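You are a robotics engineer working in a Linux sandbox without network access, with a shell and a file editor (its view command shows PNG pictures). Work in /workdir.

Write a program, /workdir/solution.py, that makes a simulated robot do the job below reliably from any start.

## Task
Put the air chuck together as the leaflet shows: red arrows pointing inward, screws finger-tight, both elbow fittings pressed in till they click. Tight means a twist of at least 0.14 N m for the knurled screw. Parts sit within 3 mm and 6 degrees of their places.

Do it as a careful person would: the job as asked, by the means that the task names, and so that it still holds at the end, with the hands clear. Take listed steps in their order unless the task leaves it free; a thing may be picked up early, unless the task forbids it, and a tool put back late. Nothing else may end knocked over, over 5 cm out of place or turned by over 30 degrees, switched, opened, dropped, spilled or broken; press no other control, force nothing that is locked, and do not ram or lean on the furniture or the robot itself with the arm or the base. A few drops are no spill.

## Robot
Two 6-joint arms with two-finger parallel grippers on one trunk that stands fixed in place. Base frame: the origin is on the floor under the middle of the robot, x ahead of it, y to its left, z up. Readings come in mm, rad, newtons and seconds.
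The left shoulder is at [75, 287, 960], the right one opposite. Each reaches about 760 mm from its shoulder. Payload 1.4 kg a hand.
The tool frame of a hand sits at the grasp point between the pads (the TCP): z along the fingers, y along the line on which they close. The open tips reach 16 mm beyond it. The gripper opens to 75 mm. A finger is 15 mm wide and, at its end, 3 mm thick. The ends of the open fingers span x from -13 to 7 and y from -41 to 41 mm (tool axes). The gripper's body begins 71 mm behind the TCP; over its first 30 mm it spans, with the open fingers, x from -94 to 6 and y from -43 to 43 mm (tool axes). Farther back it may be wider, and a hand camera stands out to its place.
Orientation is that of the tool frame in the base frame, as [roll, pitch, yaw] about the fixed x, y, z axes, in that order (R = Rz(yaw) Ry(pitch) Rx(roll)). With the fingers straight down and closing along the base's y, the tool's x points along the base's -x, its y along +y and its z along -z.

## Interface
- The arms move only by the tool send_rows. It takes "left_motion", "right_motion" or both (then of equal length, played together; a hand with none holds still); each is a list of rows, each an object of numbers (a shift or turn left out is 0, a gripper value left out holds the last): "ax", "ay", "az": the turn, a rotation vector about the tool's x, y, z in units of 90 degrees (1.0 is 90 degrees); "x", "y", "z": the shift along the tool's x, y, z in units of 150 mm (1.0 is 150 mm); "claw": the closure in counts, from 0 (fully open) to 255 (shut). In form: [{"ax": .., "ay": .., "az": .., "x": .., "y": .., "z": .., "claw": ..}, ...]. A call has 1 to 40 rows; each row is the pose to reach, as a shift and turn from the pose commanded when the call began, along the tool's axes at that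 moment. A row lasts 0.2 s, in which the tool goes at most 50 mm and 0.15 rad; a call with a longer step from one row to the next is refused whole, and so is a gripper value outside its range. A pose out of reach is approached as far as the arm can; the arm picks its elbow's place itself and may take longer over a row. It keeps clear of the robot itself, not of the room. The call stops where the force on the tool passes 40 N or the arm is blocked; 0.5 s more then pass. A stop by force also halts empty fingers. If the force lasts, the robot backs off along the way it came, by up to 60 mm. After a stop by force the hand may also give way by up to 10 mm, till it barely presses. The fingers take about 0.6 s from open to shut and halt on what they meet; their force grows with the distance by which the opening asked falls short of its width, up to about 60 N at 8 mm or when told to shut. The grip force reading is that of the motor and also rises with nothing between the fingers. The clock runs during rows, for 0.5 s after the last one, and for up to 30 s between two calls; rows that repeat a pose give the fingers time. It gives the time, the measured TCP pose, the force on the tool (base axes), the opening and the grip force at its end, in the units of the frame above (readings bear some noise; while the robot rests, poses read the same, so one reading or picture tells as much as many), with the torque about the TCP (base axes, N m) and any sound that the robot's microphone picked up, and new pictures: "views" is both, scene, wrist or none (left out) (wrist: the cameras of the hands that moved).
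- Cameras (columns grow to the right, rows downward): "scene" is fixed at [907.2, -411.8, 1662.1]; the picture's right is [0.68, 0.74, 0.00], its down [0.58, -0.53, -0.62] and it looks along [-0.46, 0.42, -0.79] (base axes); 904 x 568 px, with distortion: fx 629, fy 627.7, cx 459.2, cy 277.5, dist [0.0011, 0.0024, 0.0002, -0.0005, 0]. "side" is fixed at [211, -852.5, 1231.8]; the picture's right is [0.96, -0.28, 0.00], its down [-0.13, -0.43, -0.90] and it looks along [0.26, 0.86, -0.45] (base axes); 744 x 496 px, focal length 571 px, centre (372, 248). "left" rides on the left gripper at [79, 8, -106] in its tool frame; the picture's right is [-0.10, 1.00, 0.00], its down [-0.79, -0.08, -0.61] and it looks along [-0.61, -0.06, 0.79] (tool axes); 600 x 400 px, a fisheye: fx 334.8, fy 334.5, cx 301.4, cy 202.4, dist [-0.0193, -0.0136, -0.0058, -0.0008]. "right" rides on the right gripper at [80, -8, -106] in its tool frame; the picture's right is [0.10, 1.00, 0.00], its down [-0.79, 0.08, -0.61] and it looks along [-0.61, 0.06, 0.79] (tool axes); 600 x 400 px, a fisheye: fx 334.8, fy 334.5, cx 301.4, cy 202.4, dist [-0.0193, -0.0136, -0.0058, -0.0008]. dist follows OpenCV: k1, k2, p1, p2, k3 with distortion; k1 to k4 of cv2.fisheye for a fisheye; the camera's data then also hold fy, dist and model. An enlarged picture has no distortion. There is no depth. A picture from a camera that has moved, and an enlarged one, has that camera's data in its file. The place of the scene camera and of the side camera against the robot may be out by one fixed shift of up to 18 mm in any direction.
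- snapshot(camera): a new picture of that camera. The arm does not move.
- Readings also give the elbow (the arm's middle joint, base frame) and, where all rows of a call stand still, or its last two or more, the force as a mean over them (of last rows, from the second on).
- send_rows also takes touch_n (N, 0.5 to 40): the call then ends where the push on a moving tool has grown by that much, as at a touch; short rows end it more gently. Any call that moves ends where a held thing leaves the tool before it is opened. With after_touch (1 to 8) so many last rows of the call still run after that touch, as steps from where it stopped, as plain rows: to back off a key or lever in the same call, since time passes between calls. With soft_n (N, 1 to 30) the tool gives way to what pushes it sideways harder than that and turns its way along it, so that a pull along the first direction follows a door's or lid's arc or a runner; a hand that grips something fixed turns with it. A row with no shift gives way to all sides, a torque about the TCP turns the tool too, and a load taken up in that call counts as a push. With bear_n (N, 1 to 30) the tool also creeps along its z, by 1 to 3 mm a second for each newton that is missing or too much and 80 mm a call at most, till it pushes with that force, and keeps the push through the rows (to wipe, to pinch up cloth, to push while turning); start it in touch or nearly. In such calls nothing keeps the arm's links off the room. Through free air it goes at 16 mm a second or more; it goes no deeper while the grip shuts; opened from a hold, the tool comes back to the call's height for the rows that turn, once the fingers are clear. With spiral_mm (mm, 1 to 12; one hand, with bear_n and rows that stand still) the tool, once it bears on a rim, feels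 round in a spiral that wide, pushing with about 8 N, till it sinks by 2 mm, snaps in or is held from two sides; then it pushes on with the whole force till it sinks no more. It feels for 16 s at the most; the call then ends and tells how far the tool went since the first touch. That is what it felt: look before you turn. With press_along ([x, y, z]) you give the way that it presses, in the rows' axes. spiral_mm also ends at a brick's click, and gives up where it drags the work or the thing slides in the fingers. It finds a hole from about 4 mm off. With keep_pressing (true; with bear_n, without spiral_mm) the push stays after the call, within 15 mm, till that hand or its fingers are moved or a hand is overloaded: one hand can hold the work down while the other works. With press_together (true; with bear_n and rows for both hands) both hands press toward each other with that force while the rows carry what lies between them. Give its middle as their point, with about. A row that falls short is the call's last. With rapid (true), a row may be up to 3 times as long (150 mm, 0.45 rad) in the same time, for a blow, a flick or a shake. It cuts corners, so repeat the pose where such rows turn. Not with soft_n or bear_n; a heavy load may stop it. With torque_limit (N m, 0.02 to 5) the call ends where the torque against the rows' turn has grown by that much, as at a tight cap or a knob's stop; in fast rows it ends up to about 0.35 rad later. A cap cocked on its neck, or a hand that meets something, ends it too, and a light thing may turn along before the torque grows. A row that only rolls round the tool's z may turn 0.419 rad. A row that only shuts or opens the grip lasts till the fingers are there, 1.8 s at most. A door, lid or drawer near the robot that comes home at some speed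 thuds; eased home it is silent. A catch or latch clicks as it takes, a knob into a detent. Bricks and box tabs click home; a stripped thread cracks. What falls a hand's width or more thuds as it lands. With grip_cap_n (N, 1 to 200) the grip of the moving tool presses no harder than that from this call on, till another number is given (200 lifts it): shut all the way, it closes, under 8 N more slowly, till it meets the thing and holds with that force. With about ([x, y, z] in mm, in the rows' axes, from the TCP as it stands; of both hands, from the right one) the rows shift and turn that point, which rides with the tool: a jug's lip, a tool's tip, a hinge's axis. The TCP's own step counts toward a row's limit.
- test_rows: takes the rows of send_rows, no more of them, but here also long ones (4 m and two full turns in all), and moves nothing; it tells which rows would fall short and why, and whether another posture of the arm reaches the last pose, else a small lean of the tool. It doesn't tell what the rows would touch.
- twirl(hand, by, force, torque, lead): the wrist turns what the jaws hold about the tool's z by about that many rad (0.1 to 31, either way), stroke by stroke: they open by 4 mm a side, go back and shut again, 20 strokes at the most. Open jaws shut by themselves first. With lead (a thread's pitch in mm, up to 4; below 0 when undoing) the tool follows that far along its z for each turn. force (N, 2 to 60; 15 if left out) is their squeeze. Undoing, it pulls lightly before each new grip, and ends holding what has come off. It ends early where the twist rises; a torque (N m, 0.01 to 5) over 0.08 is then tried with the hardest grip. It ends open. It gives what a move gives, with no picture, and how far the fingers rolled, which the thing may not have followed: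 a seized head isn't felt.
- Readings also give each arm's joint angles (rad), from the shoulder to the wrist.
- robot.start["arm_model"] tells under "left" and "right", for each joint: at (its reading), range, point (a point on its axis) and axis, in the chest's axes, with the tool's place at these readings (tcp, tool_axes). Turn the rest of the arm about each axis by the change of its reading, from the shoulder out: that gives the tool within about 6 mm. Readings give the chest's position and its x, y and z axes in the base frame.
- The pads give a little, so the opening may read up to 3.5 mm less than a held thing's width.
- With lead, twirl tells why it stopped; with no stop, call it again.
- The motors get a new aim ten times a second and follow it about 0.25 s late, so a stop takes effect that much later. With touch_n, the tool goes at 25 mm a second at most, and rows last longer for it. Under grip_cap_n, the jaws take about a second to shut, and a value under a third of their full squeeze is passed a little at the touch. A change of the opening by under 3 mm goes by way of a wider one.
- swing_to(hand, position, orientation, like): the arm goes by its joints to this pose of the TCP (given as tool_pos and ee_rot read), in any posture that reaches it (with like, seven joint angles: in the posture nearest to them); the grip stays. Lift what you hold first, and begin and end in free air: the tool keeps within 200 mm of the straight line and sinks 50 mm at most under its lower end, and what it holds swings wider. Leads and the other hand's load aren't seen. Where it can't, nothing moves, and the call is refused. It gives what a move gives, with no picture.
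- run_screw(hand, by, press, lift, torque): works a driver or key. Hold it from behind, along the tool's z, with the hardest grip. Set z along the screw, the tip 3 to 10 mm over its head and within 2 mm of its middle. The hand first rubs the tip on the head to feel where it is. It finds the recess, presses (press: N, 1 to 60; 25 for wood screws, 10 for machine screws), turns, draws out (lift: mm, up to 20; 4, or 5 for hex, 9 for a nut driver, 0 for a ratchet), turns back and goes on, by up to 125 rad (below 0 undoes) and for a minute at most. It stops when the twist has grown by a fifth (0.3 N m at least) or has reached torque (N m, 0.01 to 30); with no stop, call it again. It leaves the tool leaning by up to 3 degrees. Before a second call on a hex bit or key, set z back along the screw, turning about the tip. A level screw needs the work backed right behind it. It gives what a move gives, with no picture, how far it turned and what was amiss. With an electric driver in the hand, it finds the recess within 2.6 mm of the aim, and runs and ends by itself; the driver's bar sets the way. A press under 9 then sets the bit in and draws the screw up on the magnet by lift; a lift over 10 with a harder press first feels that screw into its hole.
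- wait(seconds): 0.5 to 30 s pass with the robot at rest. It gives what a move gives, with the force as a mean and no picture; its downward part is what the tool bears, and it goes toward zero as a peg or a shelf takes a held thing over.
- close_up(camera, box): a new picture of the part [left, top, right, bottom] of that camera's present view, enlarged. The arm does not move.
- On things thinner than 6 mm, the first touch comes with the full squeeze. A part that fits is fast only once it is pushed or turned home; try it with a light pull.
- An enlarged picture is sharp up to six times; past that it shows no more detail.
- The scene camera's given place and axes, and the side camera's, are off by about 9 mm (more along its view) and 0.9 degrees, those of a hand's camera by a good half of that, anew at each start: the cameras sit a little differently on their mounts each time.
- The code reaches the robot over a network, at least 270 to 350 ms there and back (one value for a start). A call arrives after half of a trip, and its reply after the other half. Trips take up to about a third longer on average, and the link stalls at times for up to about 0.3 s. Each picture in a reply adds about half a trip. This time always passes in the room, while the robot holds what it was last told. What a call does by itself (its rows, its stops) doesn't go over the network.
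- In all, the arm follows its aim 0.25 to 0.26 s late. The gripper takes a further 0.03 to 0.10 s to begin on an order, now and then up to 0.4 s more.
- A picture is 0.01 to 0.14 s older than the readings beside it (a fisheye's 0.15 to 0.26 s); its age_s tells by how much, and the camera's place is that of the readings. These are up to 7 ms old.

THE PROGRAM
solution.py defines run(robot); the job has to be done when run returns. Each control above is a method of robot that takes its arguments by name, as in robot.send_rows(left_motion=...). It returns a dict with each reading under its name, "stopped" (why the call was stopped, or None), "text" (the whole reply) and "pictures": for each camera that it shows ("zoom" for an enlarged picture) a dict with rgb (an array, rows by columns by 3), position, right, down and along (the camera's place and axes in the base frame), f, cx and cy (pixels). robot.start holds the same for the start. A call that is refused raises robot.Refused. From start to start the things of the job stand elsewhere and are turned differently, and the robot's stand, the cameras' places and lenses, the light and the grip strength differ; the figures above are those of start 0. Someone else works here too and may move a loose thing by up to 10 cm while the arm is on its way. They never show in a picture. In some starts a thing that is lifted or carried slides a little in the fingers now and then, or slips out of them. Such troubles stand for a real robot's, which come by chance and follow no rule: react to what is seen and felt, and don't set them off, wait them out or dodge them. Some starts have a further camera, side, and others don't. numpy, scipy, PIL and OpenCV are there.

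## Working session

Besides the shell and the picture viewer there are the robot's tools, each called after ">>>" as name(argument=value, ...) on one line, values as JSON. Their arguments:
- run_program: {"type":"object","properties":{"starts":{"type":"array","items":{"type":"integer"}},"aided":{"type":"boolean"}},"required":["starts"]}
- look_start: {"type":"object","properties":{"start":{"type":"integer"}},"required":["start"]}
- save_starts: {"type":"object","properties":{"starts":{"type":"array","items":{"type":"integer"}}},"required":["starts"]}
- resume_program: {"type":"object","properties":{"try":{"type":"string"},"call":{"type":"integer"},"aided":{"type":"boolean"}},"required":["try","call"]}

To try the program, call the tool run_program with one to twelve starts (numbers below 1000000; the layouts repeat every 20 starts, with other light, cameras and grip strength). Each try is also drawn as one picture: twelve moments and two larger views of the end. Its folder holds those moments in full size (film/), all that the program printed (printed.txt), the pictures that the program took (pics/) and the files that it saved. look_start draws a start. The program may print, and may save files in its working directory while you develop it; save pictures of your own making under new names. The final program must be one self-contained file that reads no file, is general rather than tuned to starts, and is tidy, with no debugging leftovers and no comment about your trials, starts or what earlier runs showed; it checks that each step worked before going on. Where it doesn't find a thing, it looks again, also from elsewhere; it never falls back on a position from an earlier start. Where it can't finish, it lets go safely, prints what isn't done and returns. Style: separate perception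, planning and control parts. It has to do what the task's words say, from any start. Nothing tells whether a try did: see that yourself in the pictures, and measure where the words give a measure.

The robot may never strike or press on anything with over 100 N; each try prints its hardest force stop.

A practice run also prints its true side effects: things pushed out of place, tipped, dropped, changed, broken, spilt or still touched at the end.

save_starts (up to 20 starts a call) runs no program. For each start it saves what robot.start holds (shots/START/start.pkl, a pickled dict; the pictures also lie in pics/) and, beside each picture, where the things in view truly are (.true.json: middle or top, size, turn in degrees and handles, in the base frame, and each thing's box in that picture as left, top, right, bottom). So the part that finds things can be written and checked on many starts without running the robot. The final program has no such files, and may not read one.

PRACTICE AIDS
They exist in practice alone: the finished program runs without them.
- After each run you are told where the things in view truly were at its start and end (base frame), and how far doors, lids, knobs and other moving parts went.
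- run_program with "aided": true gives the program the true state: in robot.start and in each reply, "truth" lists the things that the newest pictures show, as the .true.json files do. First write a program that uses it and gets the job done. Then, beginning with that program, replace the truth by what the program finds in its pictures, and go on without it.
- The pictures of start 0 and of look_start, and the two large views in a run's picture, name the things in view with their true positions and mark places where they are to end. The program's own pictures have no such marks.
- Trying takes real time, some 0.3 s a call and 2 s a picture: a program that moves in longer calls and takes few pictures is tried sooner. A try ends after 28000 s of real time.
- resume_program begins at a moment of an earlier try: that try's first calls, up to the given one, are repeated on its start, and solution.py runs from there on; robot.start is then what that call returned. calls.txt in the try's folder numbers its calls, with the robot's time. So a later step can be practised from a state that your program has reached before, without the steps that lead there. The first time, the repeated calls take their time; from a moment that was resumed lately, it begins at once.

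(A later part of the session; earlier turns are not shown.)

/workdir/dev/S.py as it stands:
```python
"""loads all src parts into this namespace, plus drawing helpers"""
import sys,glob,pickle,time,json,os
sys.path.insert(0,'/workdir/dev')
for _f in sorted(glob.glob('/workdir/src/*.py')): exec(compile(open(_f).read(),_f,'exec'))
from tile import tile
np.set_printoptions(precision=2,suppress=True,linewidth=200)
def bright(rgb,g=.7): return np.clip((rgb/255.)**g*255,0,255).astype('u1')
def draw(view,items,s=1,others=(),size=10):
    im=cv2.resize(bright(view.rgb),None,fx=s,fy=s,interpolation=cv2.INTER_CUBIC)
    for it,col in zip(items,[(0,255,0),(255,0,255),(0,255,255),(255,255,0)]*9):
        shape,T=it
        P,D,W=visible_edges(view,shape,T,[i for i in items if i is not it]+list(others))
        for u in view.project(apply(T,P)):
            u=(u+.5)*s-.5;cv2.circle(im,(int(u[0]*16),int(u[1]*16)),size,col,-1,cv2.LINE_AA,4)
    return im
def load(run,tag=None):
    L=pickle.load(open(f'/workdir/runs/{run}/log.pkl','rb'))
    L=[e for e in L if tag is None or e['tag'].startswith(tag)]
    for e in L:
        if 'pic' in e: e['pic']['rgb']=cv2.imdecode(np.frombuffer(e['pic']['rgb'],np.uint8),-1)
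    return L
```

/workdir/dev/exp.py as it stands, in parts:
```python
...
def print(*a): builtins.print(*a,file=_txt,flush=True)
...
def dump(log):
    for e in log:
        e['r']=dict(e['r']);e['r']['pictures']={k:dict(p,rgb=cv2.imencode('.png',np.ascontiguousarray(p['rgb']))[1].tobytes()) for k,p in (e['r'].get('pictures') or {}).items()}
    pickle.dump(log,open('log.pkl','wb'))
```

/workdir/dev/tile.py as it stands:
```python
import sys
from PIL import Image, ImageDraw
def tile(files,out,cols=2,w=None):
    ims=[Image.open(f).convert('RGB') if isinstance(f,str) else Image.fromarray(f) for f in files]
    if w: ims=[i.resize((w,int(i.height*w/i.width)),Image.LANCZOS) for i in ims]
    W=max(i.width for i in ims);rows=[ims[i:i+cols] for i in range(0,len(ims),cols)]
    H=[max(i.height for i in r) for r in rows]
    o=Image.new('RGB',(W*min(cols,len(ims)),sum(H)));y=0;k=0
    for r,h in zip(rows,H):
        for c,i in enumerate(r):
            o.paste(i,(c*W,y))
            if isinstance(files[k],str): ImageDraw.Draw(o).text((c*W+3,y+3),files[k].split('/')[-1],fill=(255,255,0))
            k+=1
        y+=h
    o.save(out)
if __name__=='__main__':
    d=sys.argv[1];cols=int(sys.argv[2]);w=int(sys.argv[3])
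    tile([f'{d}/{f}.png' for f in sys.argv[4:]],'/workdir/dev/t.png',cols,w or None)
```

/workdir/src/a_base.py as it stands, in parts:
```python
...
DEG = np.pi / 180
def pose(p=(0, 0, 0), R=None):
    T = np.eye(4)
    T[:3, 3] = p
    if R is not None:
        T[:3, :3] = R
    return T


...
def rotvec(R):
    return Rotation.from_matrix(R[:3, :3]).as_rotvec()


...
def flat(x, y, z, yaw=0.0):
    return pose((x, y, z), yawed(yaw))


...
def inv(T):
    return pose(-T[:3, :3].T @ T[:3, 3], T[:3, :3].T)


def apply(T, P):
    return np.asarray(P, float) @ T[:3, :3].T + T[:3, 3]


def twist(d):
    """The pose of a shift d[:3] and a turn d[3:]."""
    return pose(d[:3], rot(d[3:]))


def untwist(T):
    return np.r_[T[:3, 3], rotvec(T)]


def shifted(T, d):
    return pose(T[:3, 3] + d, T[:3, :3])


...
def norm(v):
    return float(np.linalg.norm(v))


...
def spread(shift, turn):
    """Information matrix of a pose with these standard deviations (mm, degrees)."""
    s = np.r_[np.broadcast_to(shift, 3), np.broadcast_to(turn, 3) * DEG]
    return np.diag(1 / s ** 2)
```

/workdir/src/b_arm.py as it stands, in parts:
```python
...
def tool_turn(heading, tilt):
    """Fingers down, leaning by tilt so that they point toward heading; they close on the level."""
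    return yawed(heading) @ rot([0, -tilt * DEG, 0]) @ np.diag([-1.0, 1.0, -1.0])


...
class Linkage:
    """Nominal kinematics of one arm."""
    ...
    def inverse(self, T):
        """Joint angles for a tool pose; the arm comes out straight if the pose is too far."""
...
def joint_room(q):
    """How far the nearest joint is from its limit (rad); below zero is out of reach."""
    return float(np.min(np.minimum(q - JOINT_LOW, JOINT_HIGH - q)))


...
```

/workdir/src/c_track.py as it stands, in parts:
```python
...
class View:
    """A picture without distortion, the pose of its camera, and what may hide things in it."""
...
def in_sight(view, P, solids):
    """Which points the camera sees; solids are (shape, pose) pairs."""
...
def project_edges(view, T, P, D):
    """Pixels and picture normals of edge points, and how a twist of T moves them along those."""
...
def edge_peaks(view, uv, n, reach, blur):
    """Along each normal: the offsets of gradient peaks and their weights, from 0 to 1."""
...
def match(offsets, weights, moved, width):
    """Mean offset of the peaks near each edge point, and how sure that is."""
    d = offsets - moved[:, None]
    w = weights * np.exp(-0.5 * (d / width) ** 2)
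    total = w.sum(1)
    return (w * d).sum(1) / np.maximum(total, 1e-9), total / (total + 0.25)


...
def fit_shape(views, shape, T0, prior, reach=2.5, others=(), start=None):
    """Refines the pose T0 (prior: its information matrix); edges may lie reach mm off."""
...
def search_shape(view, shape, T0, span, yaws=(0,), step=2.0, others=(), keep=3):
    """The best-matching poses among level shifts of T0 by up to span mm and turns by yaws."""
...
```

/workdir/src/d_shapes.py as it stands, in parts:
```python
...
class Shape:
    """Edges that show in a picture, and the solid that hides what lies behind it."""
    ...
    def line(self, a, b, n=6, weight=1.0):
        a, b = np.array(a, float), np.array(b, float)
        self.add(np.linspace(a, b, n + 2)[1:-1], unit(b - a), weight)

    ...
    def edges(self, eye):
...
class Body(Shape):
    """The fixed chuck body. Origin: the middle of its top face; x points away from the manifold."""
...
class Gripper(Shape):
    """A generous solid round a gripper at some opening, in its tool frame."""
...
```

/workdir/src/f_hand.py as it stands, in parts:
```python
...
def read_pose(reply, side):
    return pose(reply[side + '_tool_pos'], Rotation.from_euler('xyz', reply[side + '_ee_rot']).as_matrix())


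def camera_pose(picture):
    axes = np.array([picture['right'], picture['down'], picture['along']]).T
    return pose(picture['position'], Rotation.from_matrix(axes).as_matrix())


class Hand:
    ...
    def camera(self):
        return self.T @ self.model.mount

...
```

View /workdir/dev/t.png

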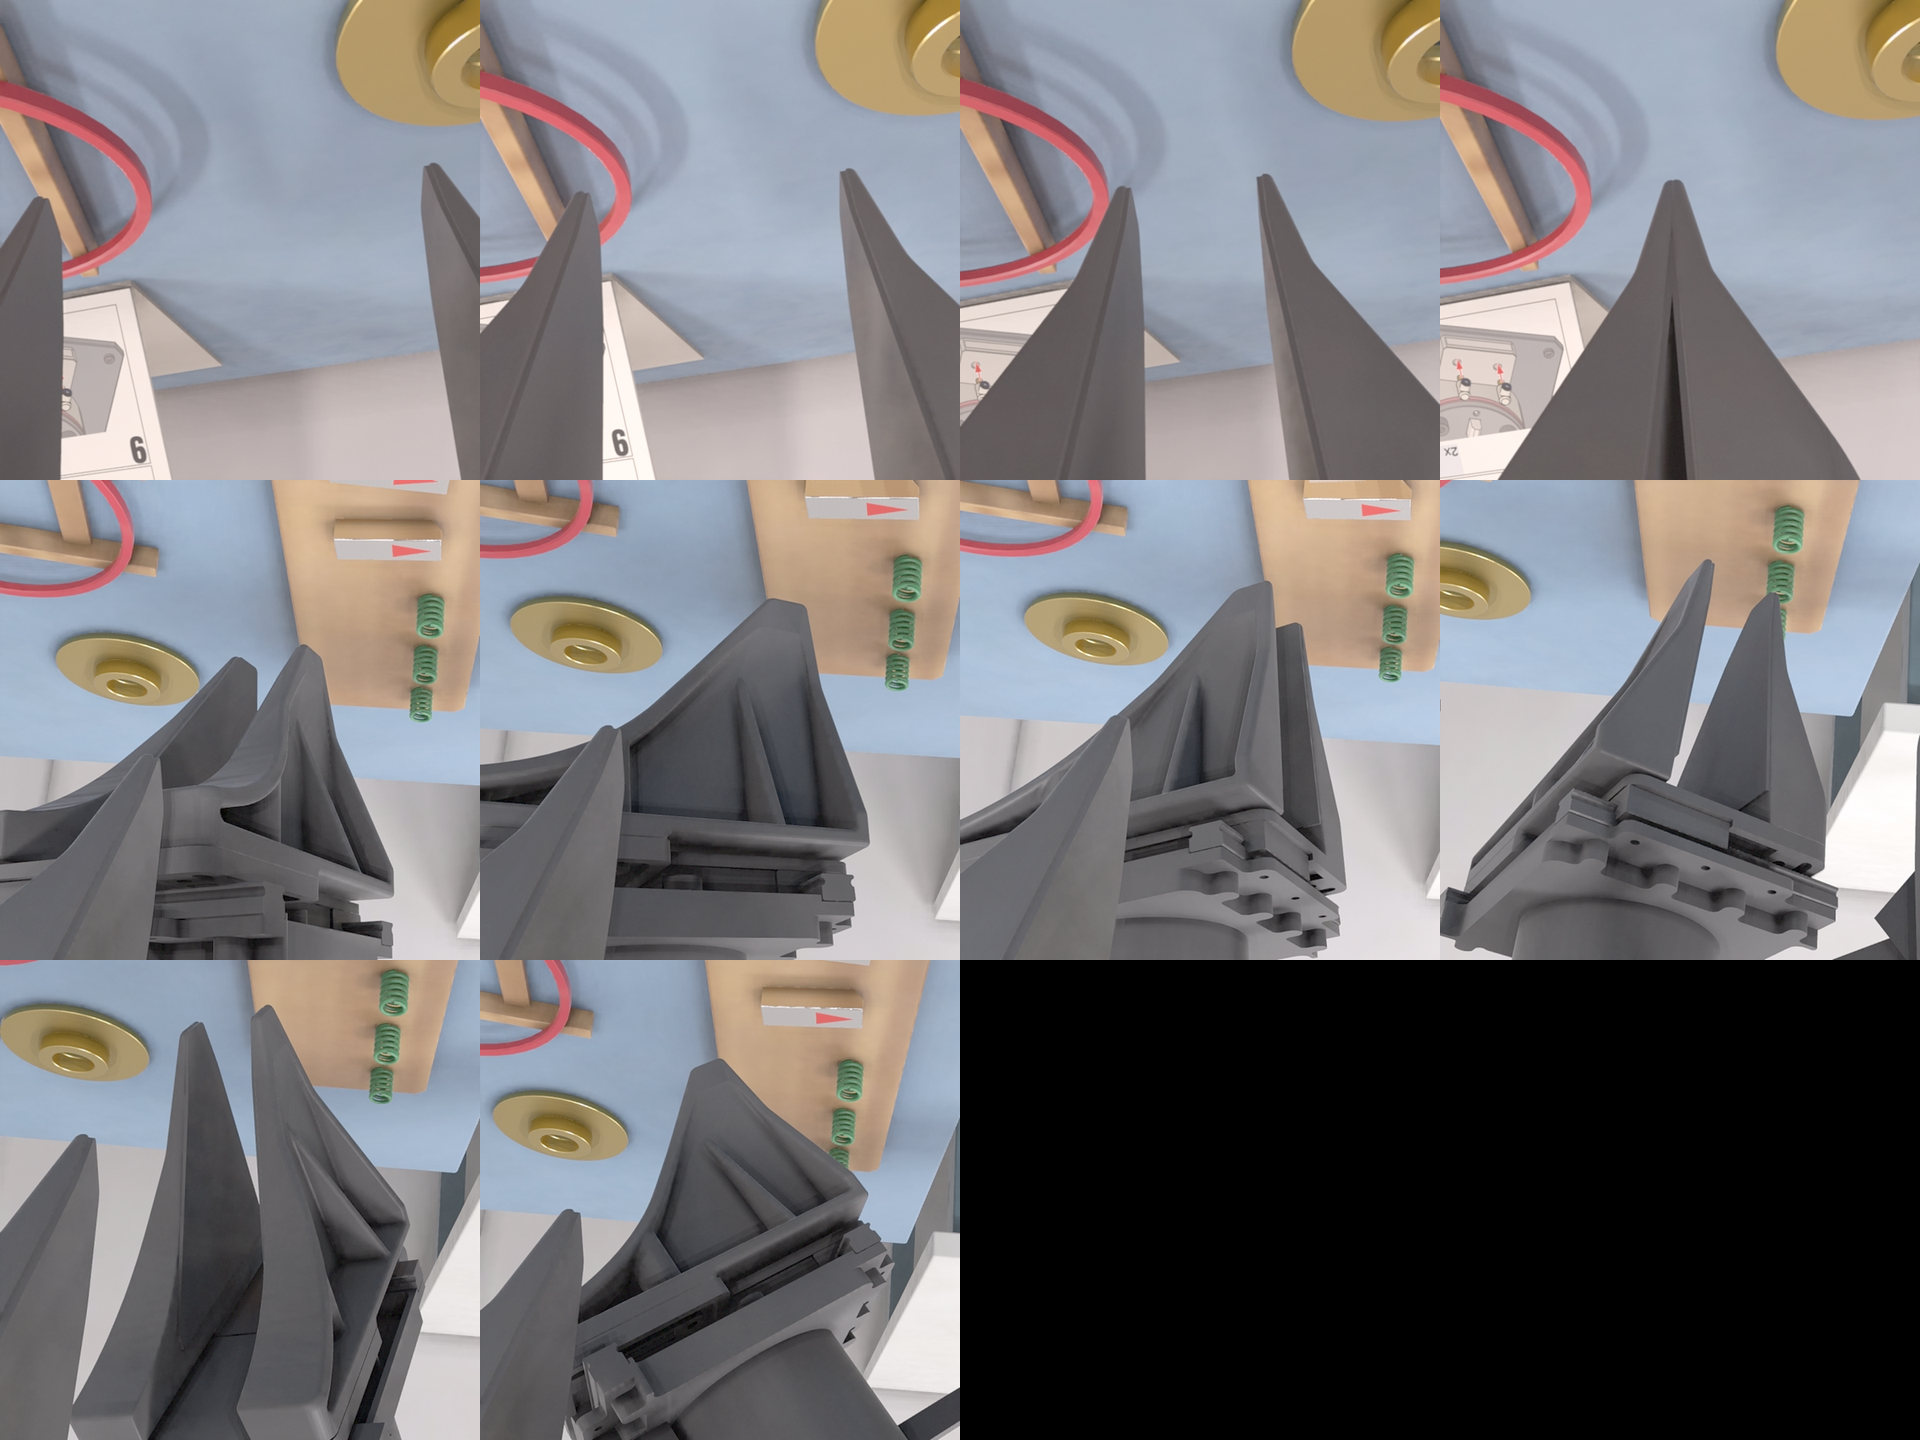

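```bash
cd /workdir && cat > dev/v2.py <<'E'
from S import *
BODY=Body();ims=[]
Ls=[e for r in('007_start0','007_start1') for e in load(r,'body') if e['side']=='left']
for e in Ls:
    v=View(e['pic'],e['cam'],[(Gripper(e['w']),e['T'])]);t=time.time()
    T=flat(560,0,800);out=[]
    c=search_shape(v,BODY,T,70,(-9,-6,-3,0,3,6,9),4,keep=4)
    fs=[fit_shape(v,BODY,T,spread(15,4),8) for T in c];out.append([round(f.share,2) for f in fs])
    f=max(fs,key=lambda f:f.share)
    for k in range(3):
        fs=[f]+[fit_shape(v,BODY,T,spread(15,4),r) for T in search_shape(v,BODY,f.T,10,(-4,-2,0,2,4),1.5,keep=2) for r in (6,2.5)]
        out.append([round(f.share,2) for f in fs]);f=max(fs,key=lambda f:f.share)
    print(time.time()-t,out,f.T[:3,3],rotvec(f.T)/DEG);ims.append(draw(v,[(BODY,f.T)]))
tile(ims,'dev/t.png',4,480)
E
python dev/v2.py
```

```text
5.181079149246216 [[0.81, 0.22, 0.46, 0.24], [0.81, 0.82, 0.82, 0.82, 0.82], [0.82, 0.82, 0.82, 0.82, 0.82], [0.82, 0.82, 0.82, 0.82, 0.82]] [563.61 -10.04 812.41] [-4.54 -0.18  4.28]
5.317240238189697 [[0.83, 0.39, 0.23, 0.26], [0.83, 0.84, 0.84, 0.84, 0.84], [0.84, 0.84, 0.84, 0.84, 0.84], [0.84, 0.84, 0.84, 0.84, 0.84]] [563.    -8.14 814.2 ] [-3.37  1.44  4.17]
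4.9202234745025635 [[0.88, 0.45, 0.88, 0.58], [0.88, 0.88, 0.89, 0.88, 0.88], [0.89, 0.88, 0.89, 0.88, 0.89], [0.89, 0.88, 0.89, 0.88, 0.89]] [564.16   9.98 791.81] [-0.97  2.28  4.52]
5.95121955871582 [[0.91, 0.58, 0.91, 0.35], [0.91, 0.91, 0.91, 0.91, 0.91], [0.91, 0.91, 0.91, 0.91, 0.91], [0.91, 0.91, 0.91, 0.91, 0.91]] [574.18   8.19 797.15] [0.33 1.62 4.27]
```

View /workdir/dev/t.png

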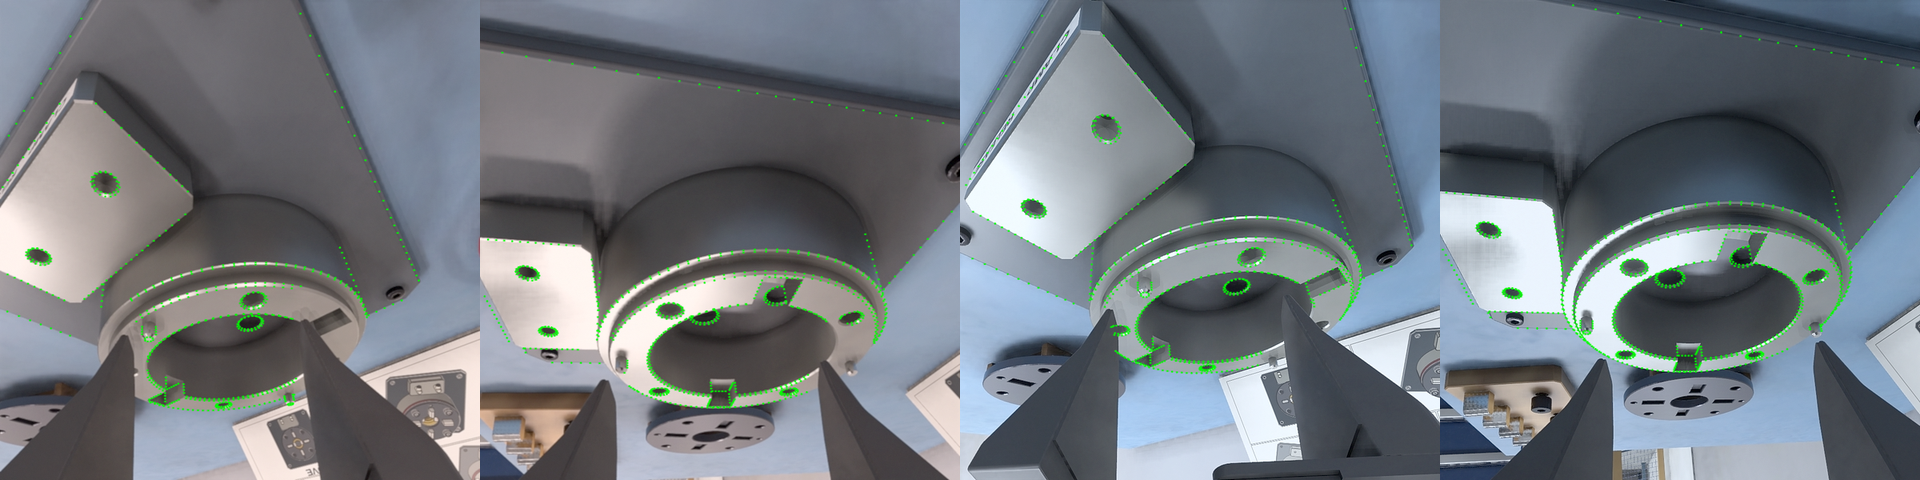

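```bash
cd /workdir && python - <<'E'
import sys; sys.path.insert(0,'/workdir/dev')
from S import *
L=load('007_start1','own');ims=[]
for e in (L[0],L[1],L[3]):
    print(e['w'],e['pic']['f'],e['pic']['cx'],e['pic']['cy'])
    ims.append(cv2.resize(bright(e['pic']['rgb'],.45)[150:600],None,fx=1.5,fy=1.5,interpolation=cv2.INTER_CUBIC))
e=load('007_start1','fing')[1];ims.append(cv2.resize(bright(e['pic']['rgb'],.45)[50:500],None,fx=1.5,fy=1.5,interpolation=cv2.INTER_CUBIC))
tile(ims,'dev/t.png',2)
E
```

```text
75.3 919.2 217.1 249.9
50.0 919.2 217.1 249.9
0.0 919.2 217.1 249.9
```

View /workdir/dev/t.png

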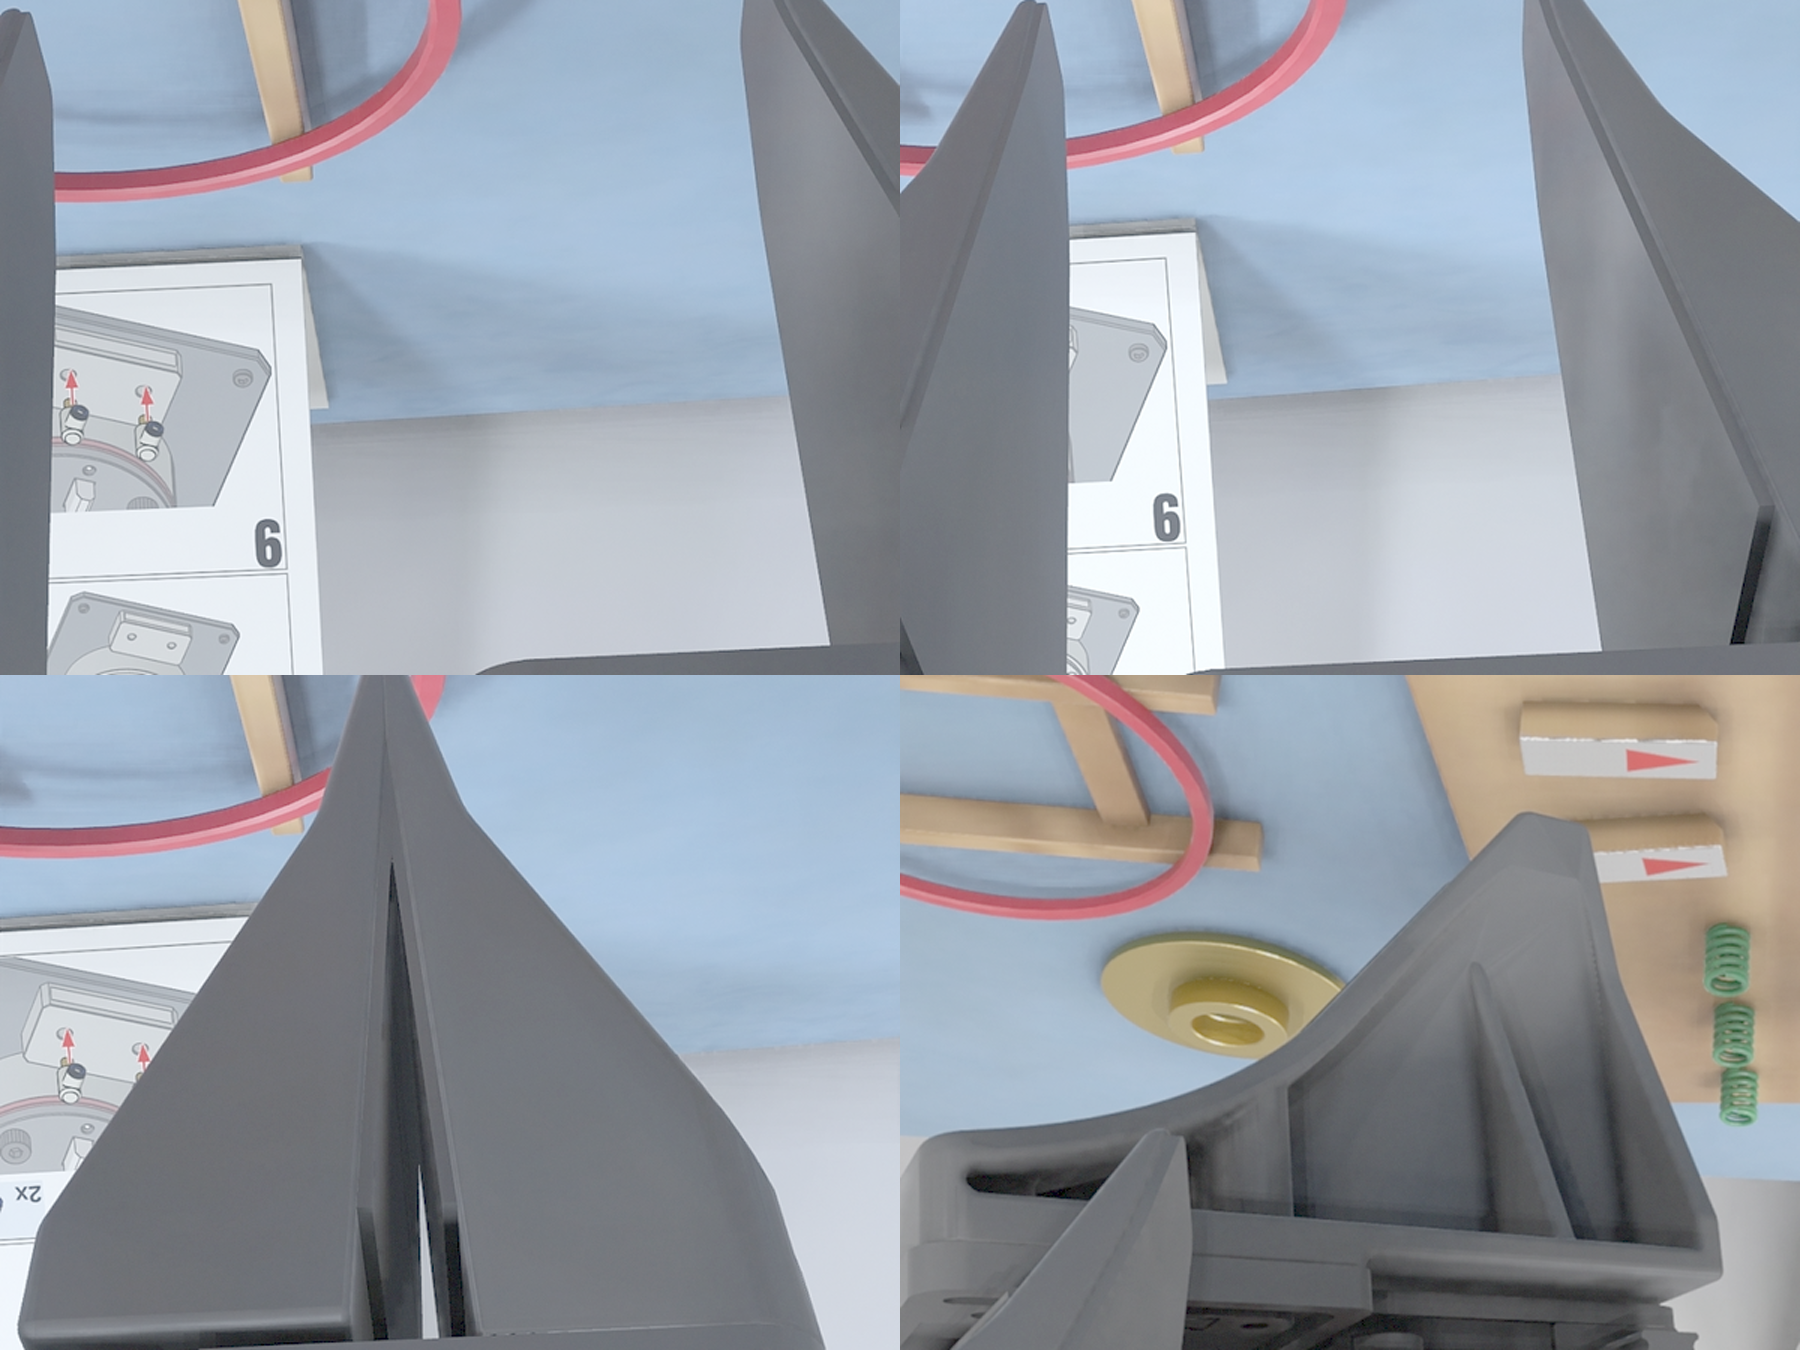

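```bash
cd /workdir && cat > dev/pf.py <<'E'
from S import *
def parfit(make,d,free,groups,widths,prior,sig=2.0,quiet=False):
    """groups: dicts with views, T (updated), T0, optional others. make(d,view)->shape"""
    d=dict(d);d0=dict(d);n=len(free)
    for wmm in widths:
        H=np.eye(n)/sig**2;g=-np.array([d[k]-d0[k] for k in free])/sig**2;sh=[];keep=[]
        for G in groups:
            M=np.zeros((6+n,6+n));b=np.zeros(6+n);T=G['T'];pr=G.get('prior',prior)
            for w in G['views']:
                S=make(d,w);eye=apply(inv(T),w.camera[:3,3]);P,D,W=S.edges(eye);k=in_sight(w,apply(T,P),[(S,T),*w.blockers,*G.get('others',())])
                if k.sum()<5: continue
                uv,nn,J=project_edges(w,T,P[k],D[k]);B=np.array([np.sum(J[:,:3]*(make({**d,f:d[f]+.001},w).edges(eye)[0]-P)[k],1)/.001 for f in free]).reshape(n,k.sum()).T
                width=max(wmm*w.f/norm(eye-S.middle),.7)
                e,sure=match(*edge_peaks(w,uv,nn,int(2.5*width+2),.7 if width<3 else 1.4),np.zeros(len(uv)),width);wt=sure*W[k]/(1+.5*width)**2
                A=np.c_[J,B];M+=A.T@(A*wt[:,None]);b+=A.T@(wt*e);sh.append(sure.mean()/.75)
                if len(groups)>20: w._slopes={}
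            b[:6]-=pr@untwist(inv(G['T0'])@T);Mi=np.linalg.inv(M[:6,:6]+pr)
            H+=M[6:,6:]-M[6:,:6]@Mi@M[:6,6:];g+=b[6:]-M[6:,:6]@Mi@b[:6];keep.append((Mi,M[:6,6:],b[:6]))
        x=np.linalg.solve(H,g)
        for G,(Mi,C,b) in zip(groups,keep): G['T']=G['T']@twist(Mi@(b-C@x))
        for k,v in zip(free,x): d[k]=round(float(d[k]+v),3)
    if not quiet: print('share',np.round(sh,2),'\n',{k:round(d[k],2) for k in free},'\nsd',np.sqrt(np.diag(np.linalg.inv(H))))
    return d
def undistort(p,f=520):
    g=(np.arange(600)+.5-300)/f;X,Y=np.meshgrid(g,g);r=np.hypot(X,Y);th=np.arctan(r);k=p['dist']
    s=th*(1+k[0]*th**2+k[1]*th**4+k[2]*th**6+k[3]*th**8)/r
    return dict(p,rgb=cv2.remap(p['rgb'],(p['cx']-.5+p['f']*X*s).astype('f4'),(p['cy']-.5+p['fy']*Y*s).astype('f4'),cv2.INTER_CUBIC),f=f,cx=300,cy=300)
E
cat > dev/v3.py <<'E'
from pf import *
class Tips(Shape):
    def __init__(s,d,w):
        Shape.__init__(s,(0,0,0),60);globals().update({'_'+k:v for k,v in d.items()})
        for g in(1,-1):
            p=lambda x,o,z:(x,g*(w/2+o),z)
            s.line(p(7,_a0,15),p(7,_a1,-3),14);s.line(p(_bx0,_b0,-9),p(_bx1,_b1,-40),16)
            s.line(p(7,0,16),p(7,2.4,16),3,2.)
            if w>30: s.line(p(5,_c,_cz0),p(-3,_c,_cz1),8);s.line(p(_dx0,_d0,12),p(_dx1,_d1,-2),12);s.line(p(_ex0,_e0,-5),p(_ex1,_e1,-22),12)
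    def inside(s,x,y,z): return x>1e9
d=dict(a0=2.7,a1=7.,bx0=7.,b0=9.,bx1=7.,b1=23.,c=0.,cz0=16.,cz1=16.,dx0=-8.,d0=0.,dx1=-20.,d1=.3,ex0=-23.,e0=.5,ex1=-42.,e1=1.5)
groups=[]
for r in('007_start0','007_start1'):
    s=pickle.load(open(f'shots/{r[-1]}/start.pkl','rb'));M=inv(read_pose(s,'left'))@camera_pose(s['pictures']['left']);vs=[]
    for e in load(r,'own'):
        v=View(e['pic'],M);v.w=e['w'];vs.append(v)
    groups.append(dict(views=vs,T=np.eye(4),T0=np.eye(4)))
mk=lambda d,v:Tips(d,v.w)
parfit(mk,d,[],groups,[4,4,3,3,2,2,1.5,1.5],spread(3,.5))
d=parfit(mk,d,[k for k in d if k not in('c','cz0')],groups,[1.5,1.5,1,1,1,.7,.7,.5,.5,.3,.3,.2,.2,.15,.15,.15],spread(3,.5))
for G in groups: print(untwist(G['T'])*[1,1,1,57,57,57])
pickle.dump(d,open('dev/tipsd.pkl','wb'))
tile([draw(v,[(mk(d,v),G['T'])],size=20) for G in groups for v in G['views'][:3]],'dev/t.png',3)
E
python dev/v3.py
```

```text
share [1.08 1.08 1.   0.81 1.07 1.07 1.07 1.  ] 
 {} 
sd []
share [1.01 0.9  0.78 0.48 1.01 0.92 0.84 0.53] 
 {'a0': 2.98, 'a1': 6.24, 'bx0': 10.45, 'b0': 3.69, 'bx1': 13.72, 'b1': 14.63, 'cz1': 16.22, 'dx0': -9.61, 'd0': 0.26, 'dx1': -21.75, 'd1': 0.41, 'ex0': -23.94, 'e0': 0.64, 'ex1': -40.7, 'e1': 1.97} 
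sd [0.07 0.09 0.39 0.28 0.49 0.29 0.38 1.17 0.2  1.17 0.2  1.23 0.24 1.3  0.24]
[-8.9  -0.7  -3.74  1.08 -0.68  0.66]
[-1.03  6.06  2.67 -0.5   0.14  0.19]
```

View /workdir/dev/t.png

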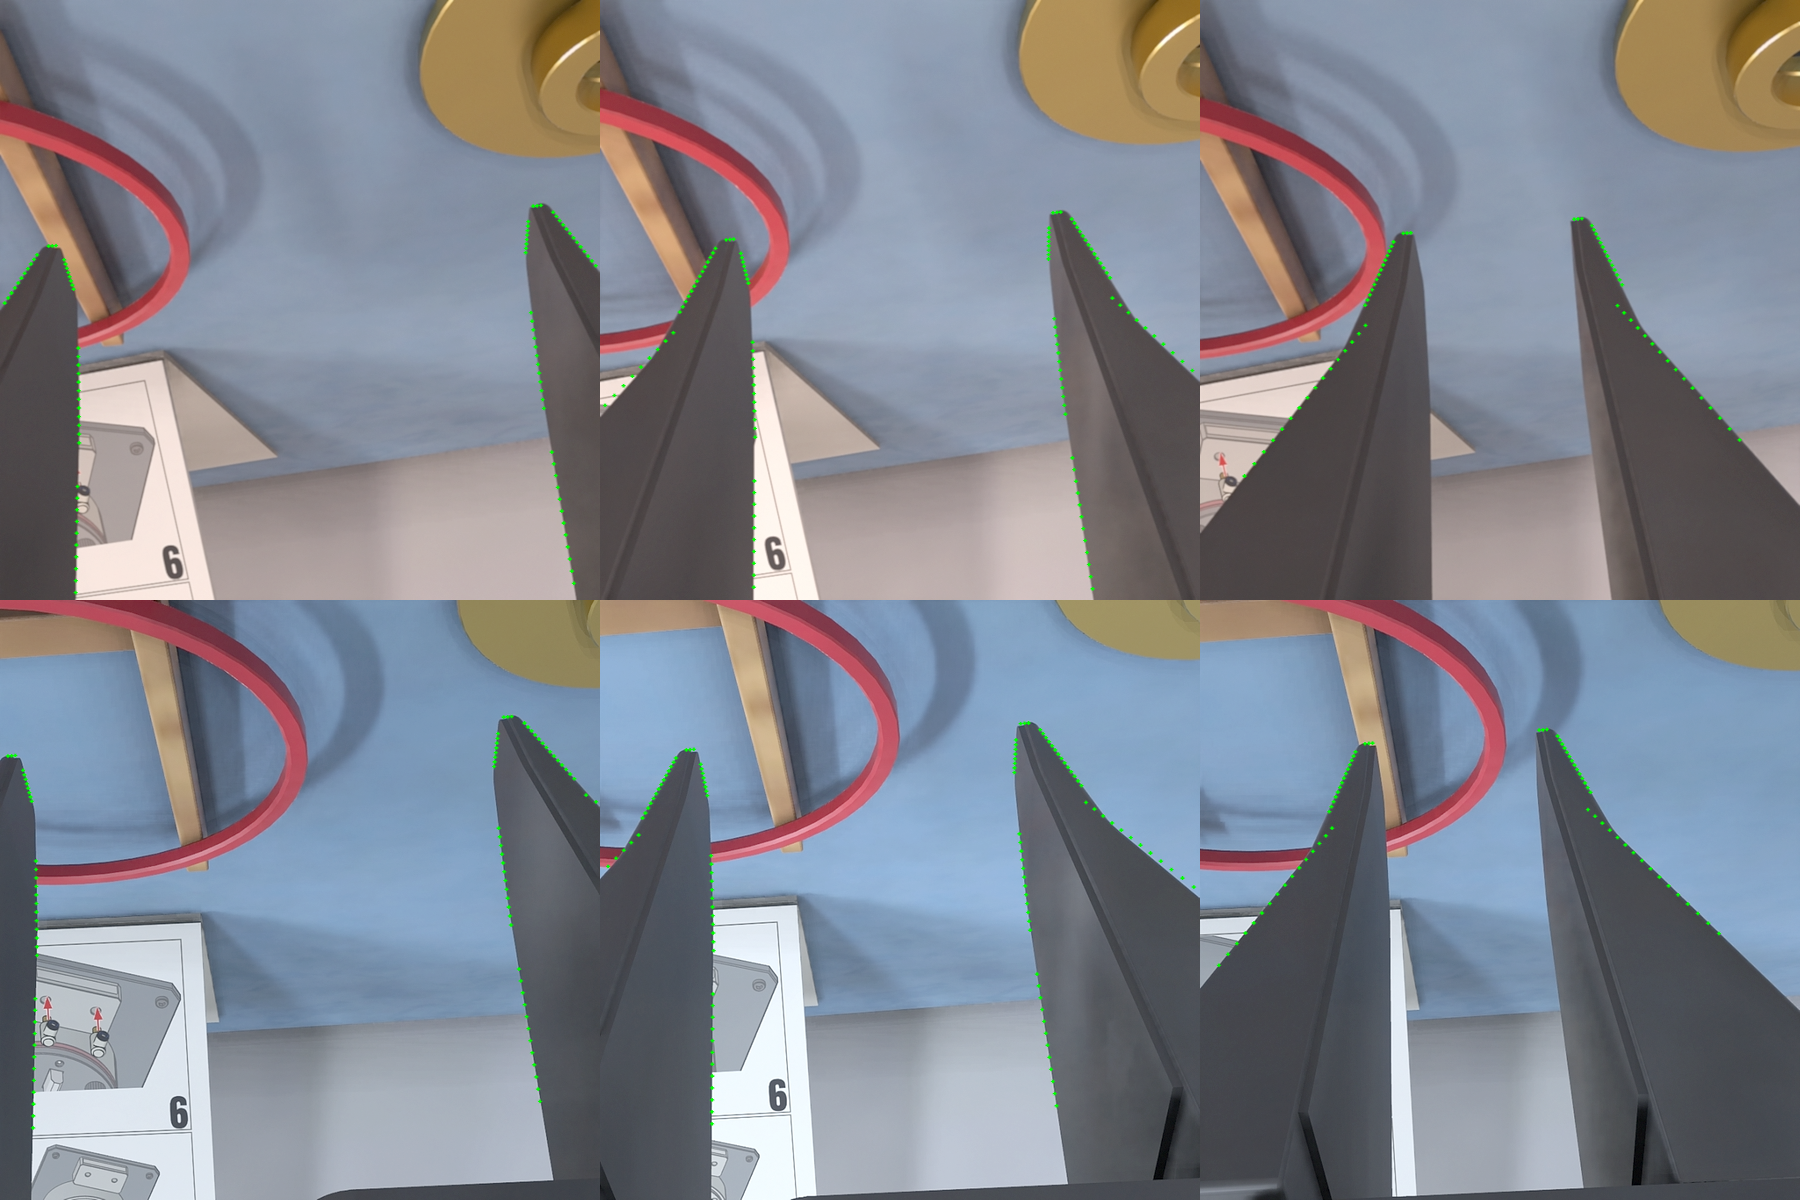

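```bash
cd /workdir && cat > dev/v4.py <<'E'
exec(open('dev/v3.py').read().split('mk=lambda')[0])
mk=lambda d,v:Tips(d,v.w)
d=pickle.load(open('dev/tipsd.pkl','rb'));d.update(bx0=7,bx1=7,b0=6.5,b1=19)
groups[0]['T']=pose((-8,-.7,-3.7));groups[1]['T']=pose((-1,6,2.7))
fr=[k for k in d if k not in('c','cz0','bx0','bx1')]
d=parfit(mk,d,fr,groups,[1.5,1.5,1,1,1,.7,.7,.5,.5,.3,.3,.2,.2,.15,.15,.15],spread(4,.5))
for i in range(20):
    s=pickle.load(open(f'shots/{i}/start.pkl','rb'))
    for side in('left','right'):
        M=inv(read_pose(s,side))@camera_pose(s['pictures'][side]);v=View(undistort(s['pictures'][side],700),M);v.w=75
        S=mk(d,v);f=max([fit_shape(v,S,np.eye(4),spread(4,.5),6,start=pose((x,y,x*.7))) for x in(-5,0,5) for y in(-5,0,5)],key=lambda f:f.share)
        v._slopes={}
        if f.share>.8: groups.append(dict(views=[v],T=f.T,T0=np.eye(4)))
        else: print('bad',i,side,f.share)
d=parfit(mk,d,fr,groups,[.4,.3,.3,.2,.2,.15,.15,.15],spread(4,.5))
U=np.array([untwist(inv(G['T'])@G['views'][0].camera@inv(G['views'][0].camera))*[1,1,1,57,57,57] for G in groups]);print(U.mean(0),U.std(0),len(U))
for G in groups[:4]: print(untwist(G['T'])*[1,1,1,57,57,57])
pickle.dump(d,open('dev/tipsd.pkl','wb'))
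tile([draw(v,[(mk(d,v),G['T'])],size=20) for G in groups[1:4] for v in G['views'][:4]],'dev/t.png',3,450)
E
python dev/v4.py
```

```text
share [0.77 0.87 0.15 0.91 0.84 0.91 0.13 0.9 ] 
 {'a0': 1.82, 'a1': 5.08, 'b0': 5.79, 'b1': 18.36, 'cz1': 21.22, 'dx0': -13.5, 'd0': -0.15, 'dx1': -26.16, 'd1': 0.33, 'ex0': -28.88, 'e0': 0.62, 'ex1': -44.64, 'e1': 1.71} 
sd [0.06 0.07 0.11 0.18 0.25 1.16 0.21 1.16 0.21 1.19 0.23 1.34 0.26]
bad 0 left 0.5941256683096712
bad 0 right 0.6993407943758045
bad 1 right 0.7775091295185046
bad 2 left 0.55612364293079
bad 3 left 0.6955185393971967
bad 4 left 0.6481203690329032
bad 5 left 0.544178139887116
bad 6 right 0.6971343471049005
bad 7 left 0.5715522255551975
bad 8 left 0.7119841739448507
bad 8 right 0.5350419770701875
bad 9 left 0.7470878716410226
bad 9 right 0.7482385920280312
bad 10 left 0.6471401718490427
bad 11 left 0.6808138849805361
bad 11 right 0.7357826188067355
bad 12 left 0.6775420634531888
bad 13 left 0.6993011694693813
bad 13 right 0.7544794925421031
bad 14 left 0.6658622152960147
bad 14 right 0.667409470324351
bad 15 left 0.7139472428891399
bad 15 right 0.6387579855076024
bad 16 left 0.6919840075093181
bad 16 right 0.7230284394004692
bad 17 left 0.7036389867182825
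bad 18 left 0.7418043261869202
bad 18 right 0.6036184617451957
bad 19 left 0.6649956903475539
bad 19 right 0.7022166026028808
share [0.98 0.9  0.43 0.24 0.97 0.93 0.33 0.33 0.91 0.96 0.94 0.93 0.94 0.94 0.99 0.98 0.96 0.94] 
 {'a0': 2.69, 'a1': 5.87, 'b0': 6.87, 'b1': 18.43, 'cz1': 17.25, 'dx0': -10.2, 'd0': 0.2, 'dx1': -22.54, 'd1': 0.5, 'ex0': -24.46, 'e0': 0.64, 'ex1': -40.68, 'e1': 1.85} 
sd [0.06 0.07 0.09 0.13 0.23 0.88 0.17 0.86 0.17 0.88 0.19 0.9  0.19]
[ 2.87  1.4  -0.03 -0.12  0.26 -0.06] [2.54 4.32 4.32 0.37 0.22 0.24] 12
[-8.37 -0.9  -4.38  0.55 -0.36  0.17]
[-0.61  6.    2.28 -0.59 -0.1   0.05]
[-0.24  6.01  1.62 -0.49 -0.54  0.22]
[-4.79 -2.52  0.32  0.26  0.06  0.43]
```

View /workdir/dev/t.png

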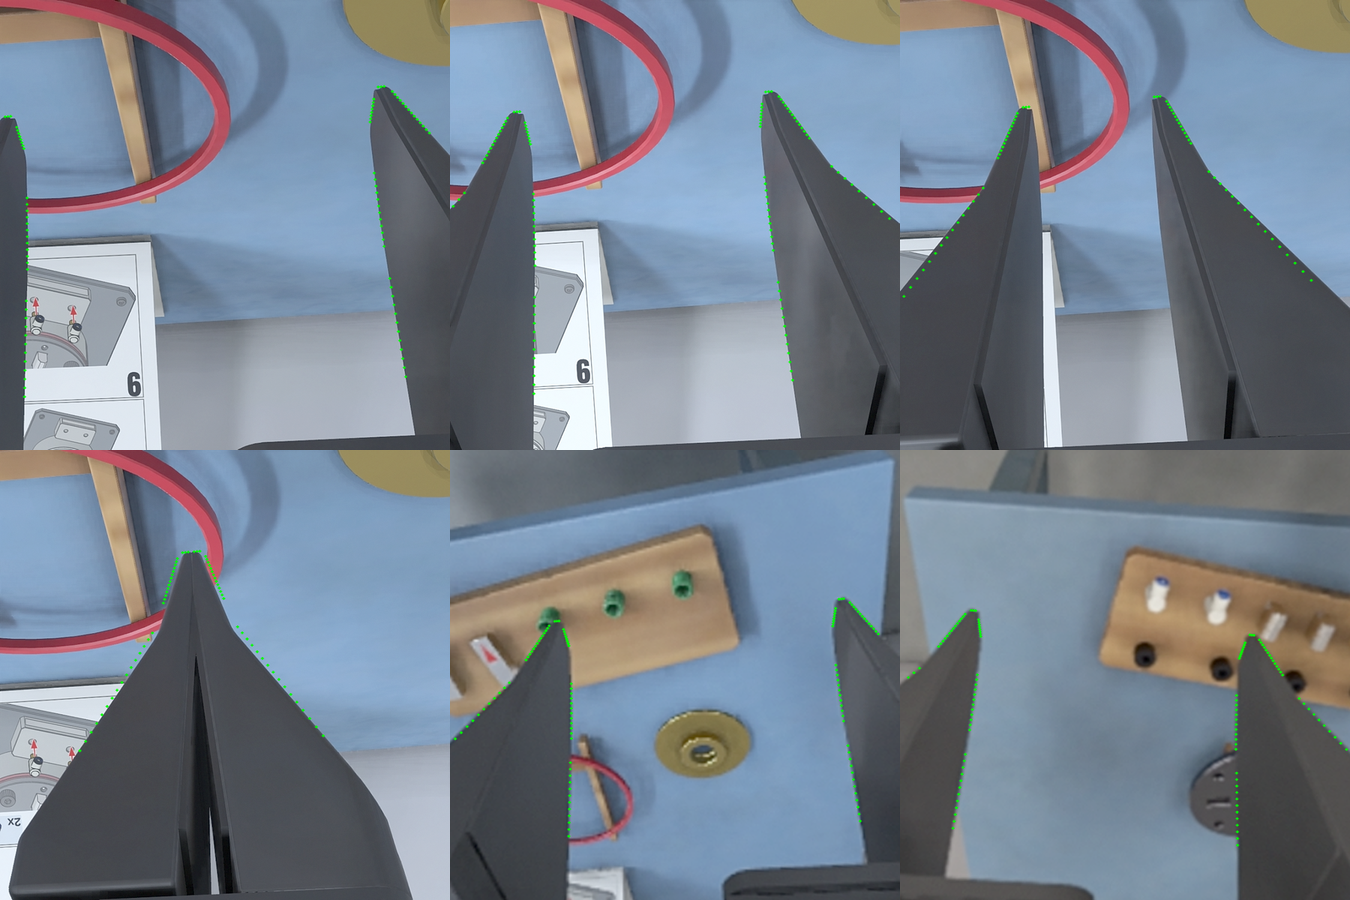

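```bash
cd /workdir && cat > dev/v4.py <<'E'
exec(open('dev/v3.py').read().split('mk=lambda')[0])
for G in groups:
    print([v.w for v in G['views']]);G['views']=G['views'][:3]
    for v,w in zip(G['views'],(75,50,25)): v.w=w
mk=lambda d,v:Tips(d,v.w)
d=pickle.load(open('dev/tipsd.pkl','rb'))
groups[0]['T']=pose((-8.4,-.9,-4.4));groups[1]['T']=pose((-.6,6,2.3))
fr=[k for k in d if k not in('c','cz0','bx0','bx1','dx0','dx1','ex0','ex1')]
d=parfit(mk,d,fr,groups,[1,1,.7,.7,.5,.5,.3,.3,.2,.2,.15,.15,.15,.1,.1,.1],spread(4,.5))
for G in groups[:4]: print(untwist(G['T'])*[1,1,1,57,57,57])
U=[]
for i in range(20):
    s=pickle.load(open(f'shots/{i}/start.pkl','rb'))
    for side in('left','right'):
        M=inv(read_pose(s,side))@camera_pose(s['pictures'][side]);v=View(undistort(s['pictures'][side],700),M);v.w=75
        S=mk(d,v);f=max([fit_shape(v,S,np.eye(4),spread(4,.5),6,start=pose((x,y,x*.7))) for x in(-5,0,5) for y in(-5,0,5)],key=lambda f:f.share)
        U.append(np.r_[untwist(inv(M)@inv(f.T)@M)*[1,1,1,57,57,57],f.share])
U=np.array(U);print(U[:4]);print(U.mean(0),U.std(0),np.abs(U).max(0),U[:,6].min())
print(d);pickle.dump(d,open('dev/tipsd.pkl','wb'))
E
python dev/v4.py
```

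```text
[75.0, 49.8, 24.9, 0.0]
[75.3, 50.0, 24.9, 0.0]
share [0.98 0.97 0.99 1.   1.01 1.  ] 
 {'a0': 2.88, 'a1': 6.09, 'b0': 6.66, 'b1': 19.59, 'cz1': 16.45, 'd0': 0.28, 'd1': 0.48, 'e0': 0.66, 'e1': 1.87} 
sd [0.06 0.07 0.12 0.23 0.33 0.07 0.07 0.07 0.08]
[-8.72 -0.86 -3.94  0.55 -0.5   0.3 ]
[-0.64  6.02  2.29 -0.63 -0.41  0.09]
[[-0.45 -8.11 -2.11  0.57  0.29  0.22  0.81]
 [-0.46 -0.82 -4.31  0.03  0.47  0.39  0.81]
 [-5.45  2.47 -1.31  0.53 -0.24 -0.49  0.93]
 [-0.59 -1.94  5.94  0.42 -0.    0.25  0.89]]
[-0.1  -1.13  0.4   0.37  0.08  0.17  0.85] [2.94 3.22 6.95 0.25 0.23 0.27 0.09] [ 6.48  8.11 18.88  0.8   0.52  0.72  0.99] 0.6432861100780903
{'a0': 2.882, 'a1': 6.09, 'bx0': 7, 'b0': 6.656, 'bx1': 7, 'b1': 19.588, 'c': 0.0, 'cz0': 16.0, 'cz1': 16.449, 'dx0': -10.2, 'd0': 0.282, 'dx1': -22.539, 'd1': 0.481, 'ex0': -24.46, 'e0': 0.664, 'ex1': -40.684, 'e1': 1.871}
```

```bash
cd /workdir && cat > dev/r1.py <<'E'
from S import *
def hull(w,cons=True):
    P=[]
    for z in np.arange(16,-58,-3.):
        o=3+.33*(16-z) if cons else np.interp(-z,[-16,10,57],[2.8,7.2,27])
        xb=np.interp(-z,[-16,22,36,44],[-5,-41,-65,-94])
        for x in np.linspace(7,xb,5):
            for g in(1,-1): P+=[(x,g*(w/2+o),z),(x,g*w/2,z)]
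    return np.array(P)
def clear(P):
    r=np.hypot(P[:,0],P[:,1]);d=np.where(P[:,2]<0,49.9-r,np.hypot(np.maximum(49.9-r,0),P[:,2]));return d.min()
B=flat(564,1,800);
for side in('left','right'):
  L=Linkage(side)
  for p in Body.POCKETS:
    res=[]
    for hd in range(-110,111,5):
        for t in range(-10,50,1):
            R=tool_turn(hd,t);T=pose(np.r_[p,-37]-R@[3,0,16],R)
            if min(joint_room(L.inverse(B@shifted(T,[0,0,z]))) for z in(0,58))<.03: continue
            res.append((clear(apply(T,hull(20))),clear(apply(T,hull(20,False))),hd,t))
    res.sort(reverse=True);print(side,p,np.array(res[:4]).round(1).tolist())
E
python dev/r1.py
```

```text
left [28.  0.] [[11.2, 11.6, 0.0, 45.0], [10.6, 12.6, 0.0, 44.0], [10.4, 10.7, 0.0, 46.0], [10.0, 11.9, 0.0, 43.0]]
left [-14.    24.25] [[-3.2, -1.7, -60.0, 22.0], [-3.7, -2.2, -60.0, 23.0], [-3.8, -2.2, -55.0, 21.0], [-4.3, -2.7, -65.0, 22.0]]
left [-14.   -24.25] [[3.0, 4.4, -90.0, 41.0], [2.8, 3.4, -95.0, 45.0], [2.7, 3.7, -90.0, 42.0], [2.6, 5.1, -90.0, 40.0]]
right [28.  0.] [[11.2, 11.6, 0.0, 45.0], [10.6, 12.6, 0.0, 44.0], [10.4, 10.7, 0.0, 46.0], [10.0, 11.9, 0.0, 43.0]]
right [-14.    24.25] [[3.0, 4.4, 90.0, 41.0], [2.7, 3.7, 90.0, 42.0], [2.6, 5.1, 90.0, 40.0], [2.1, 3.0, 90.0, 43.0]]
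right [-14.   -24.25] [[-3.2, -1.7, 60.0, 22.0], [-3.7, -2.2, 60.0, 23.0], [-3.8, -2.2, 55.0, 21.0], [-4.3, -2.7, 55.0, 22.0]]
```

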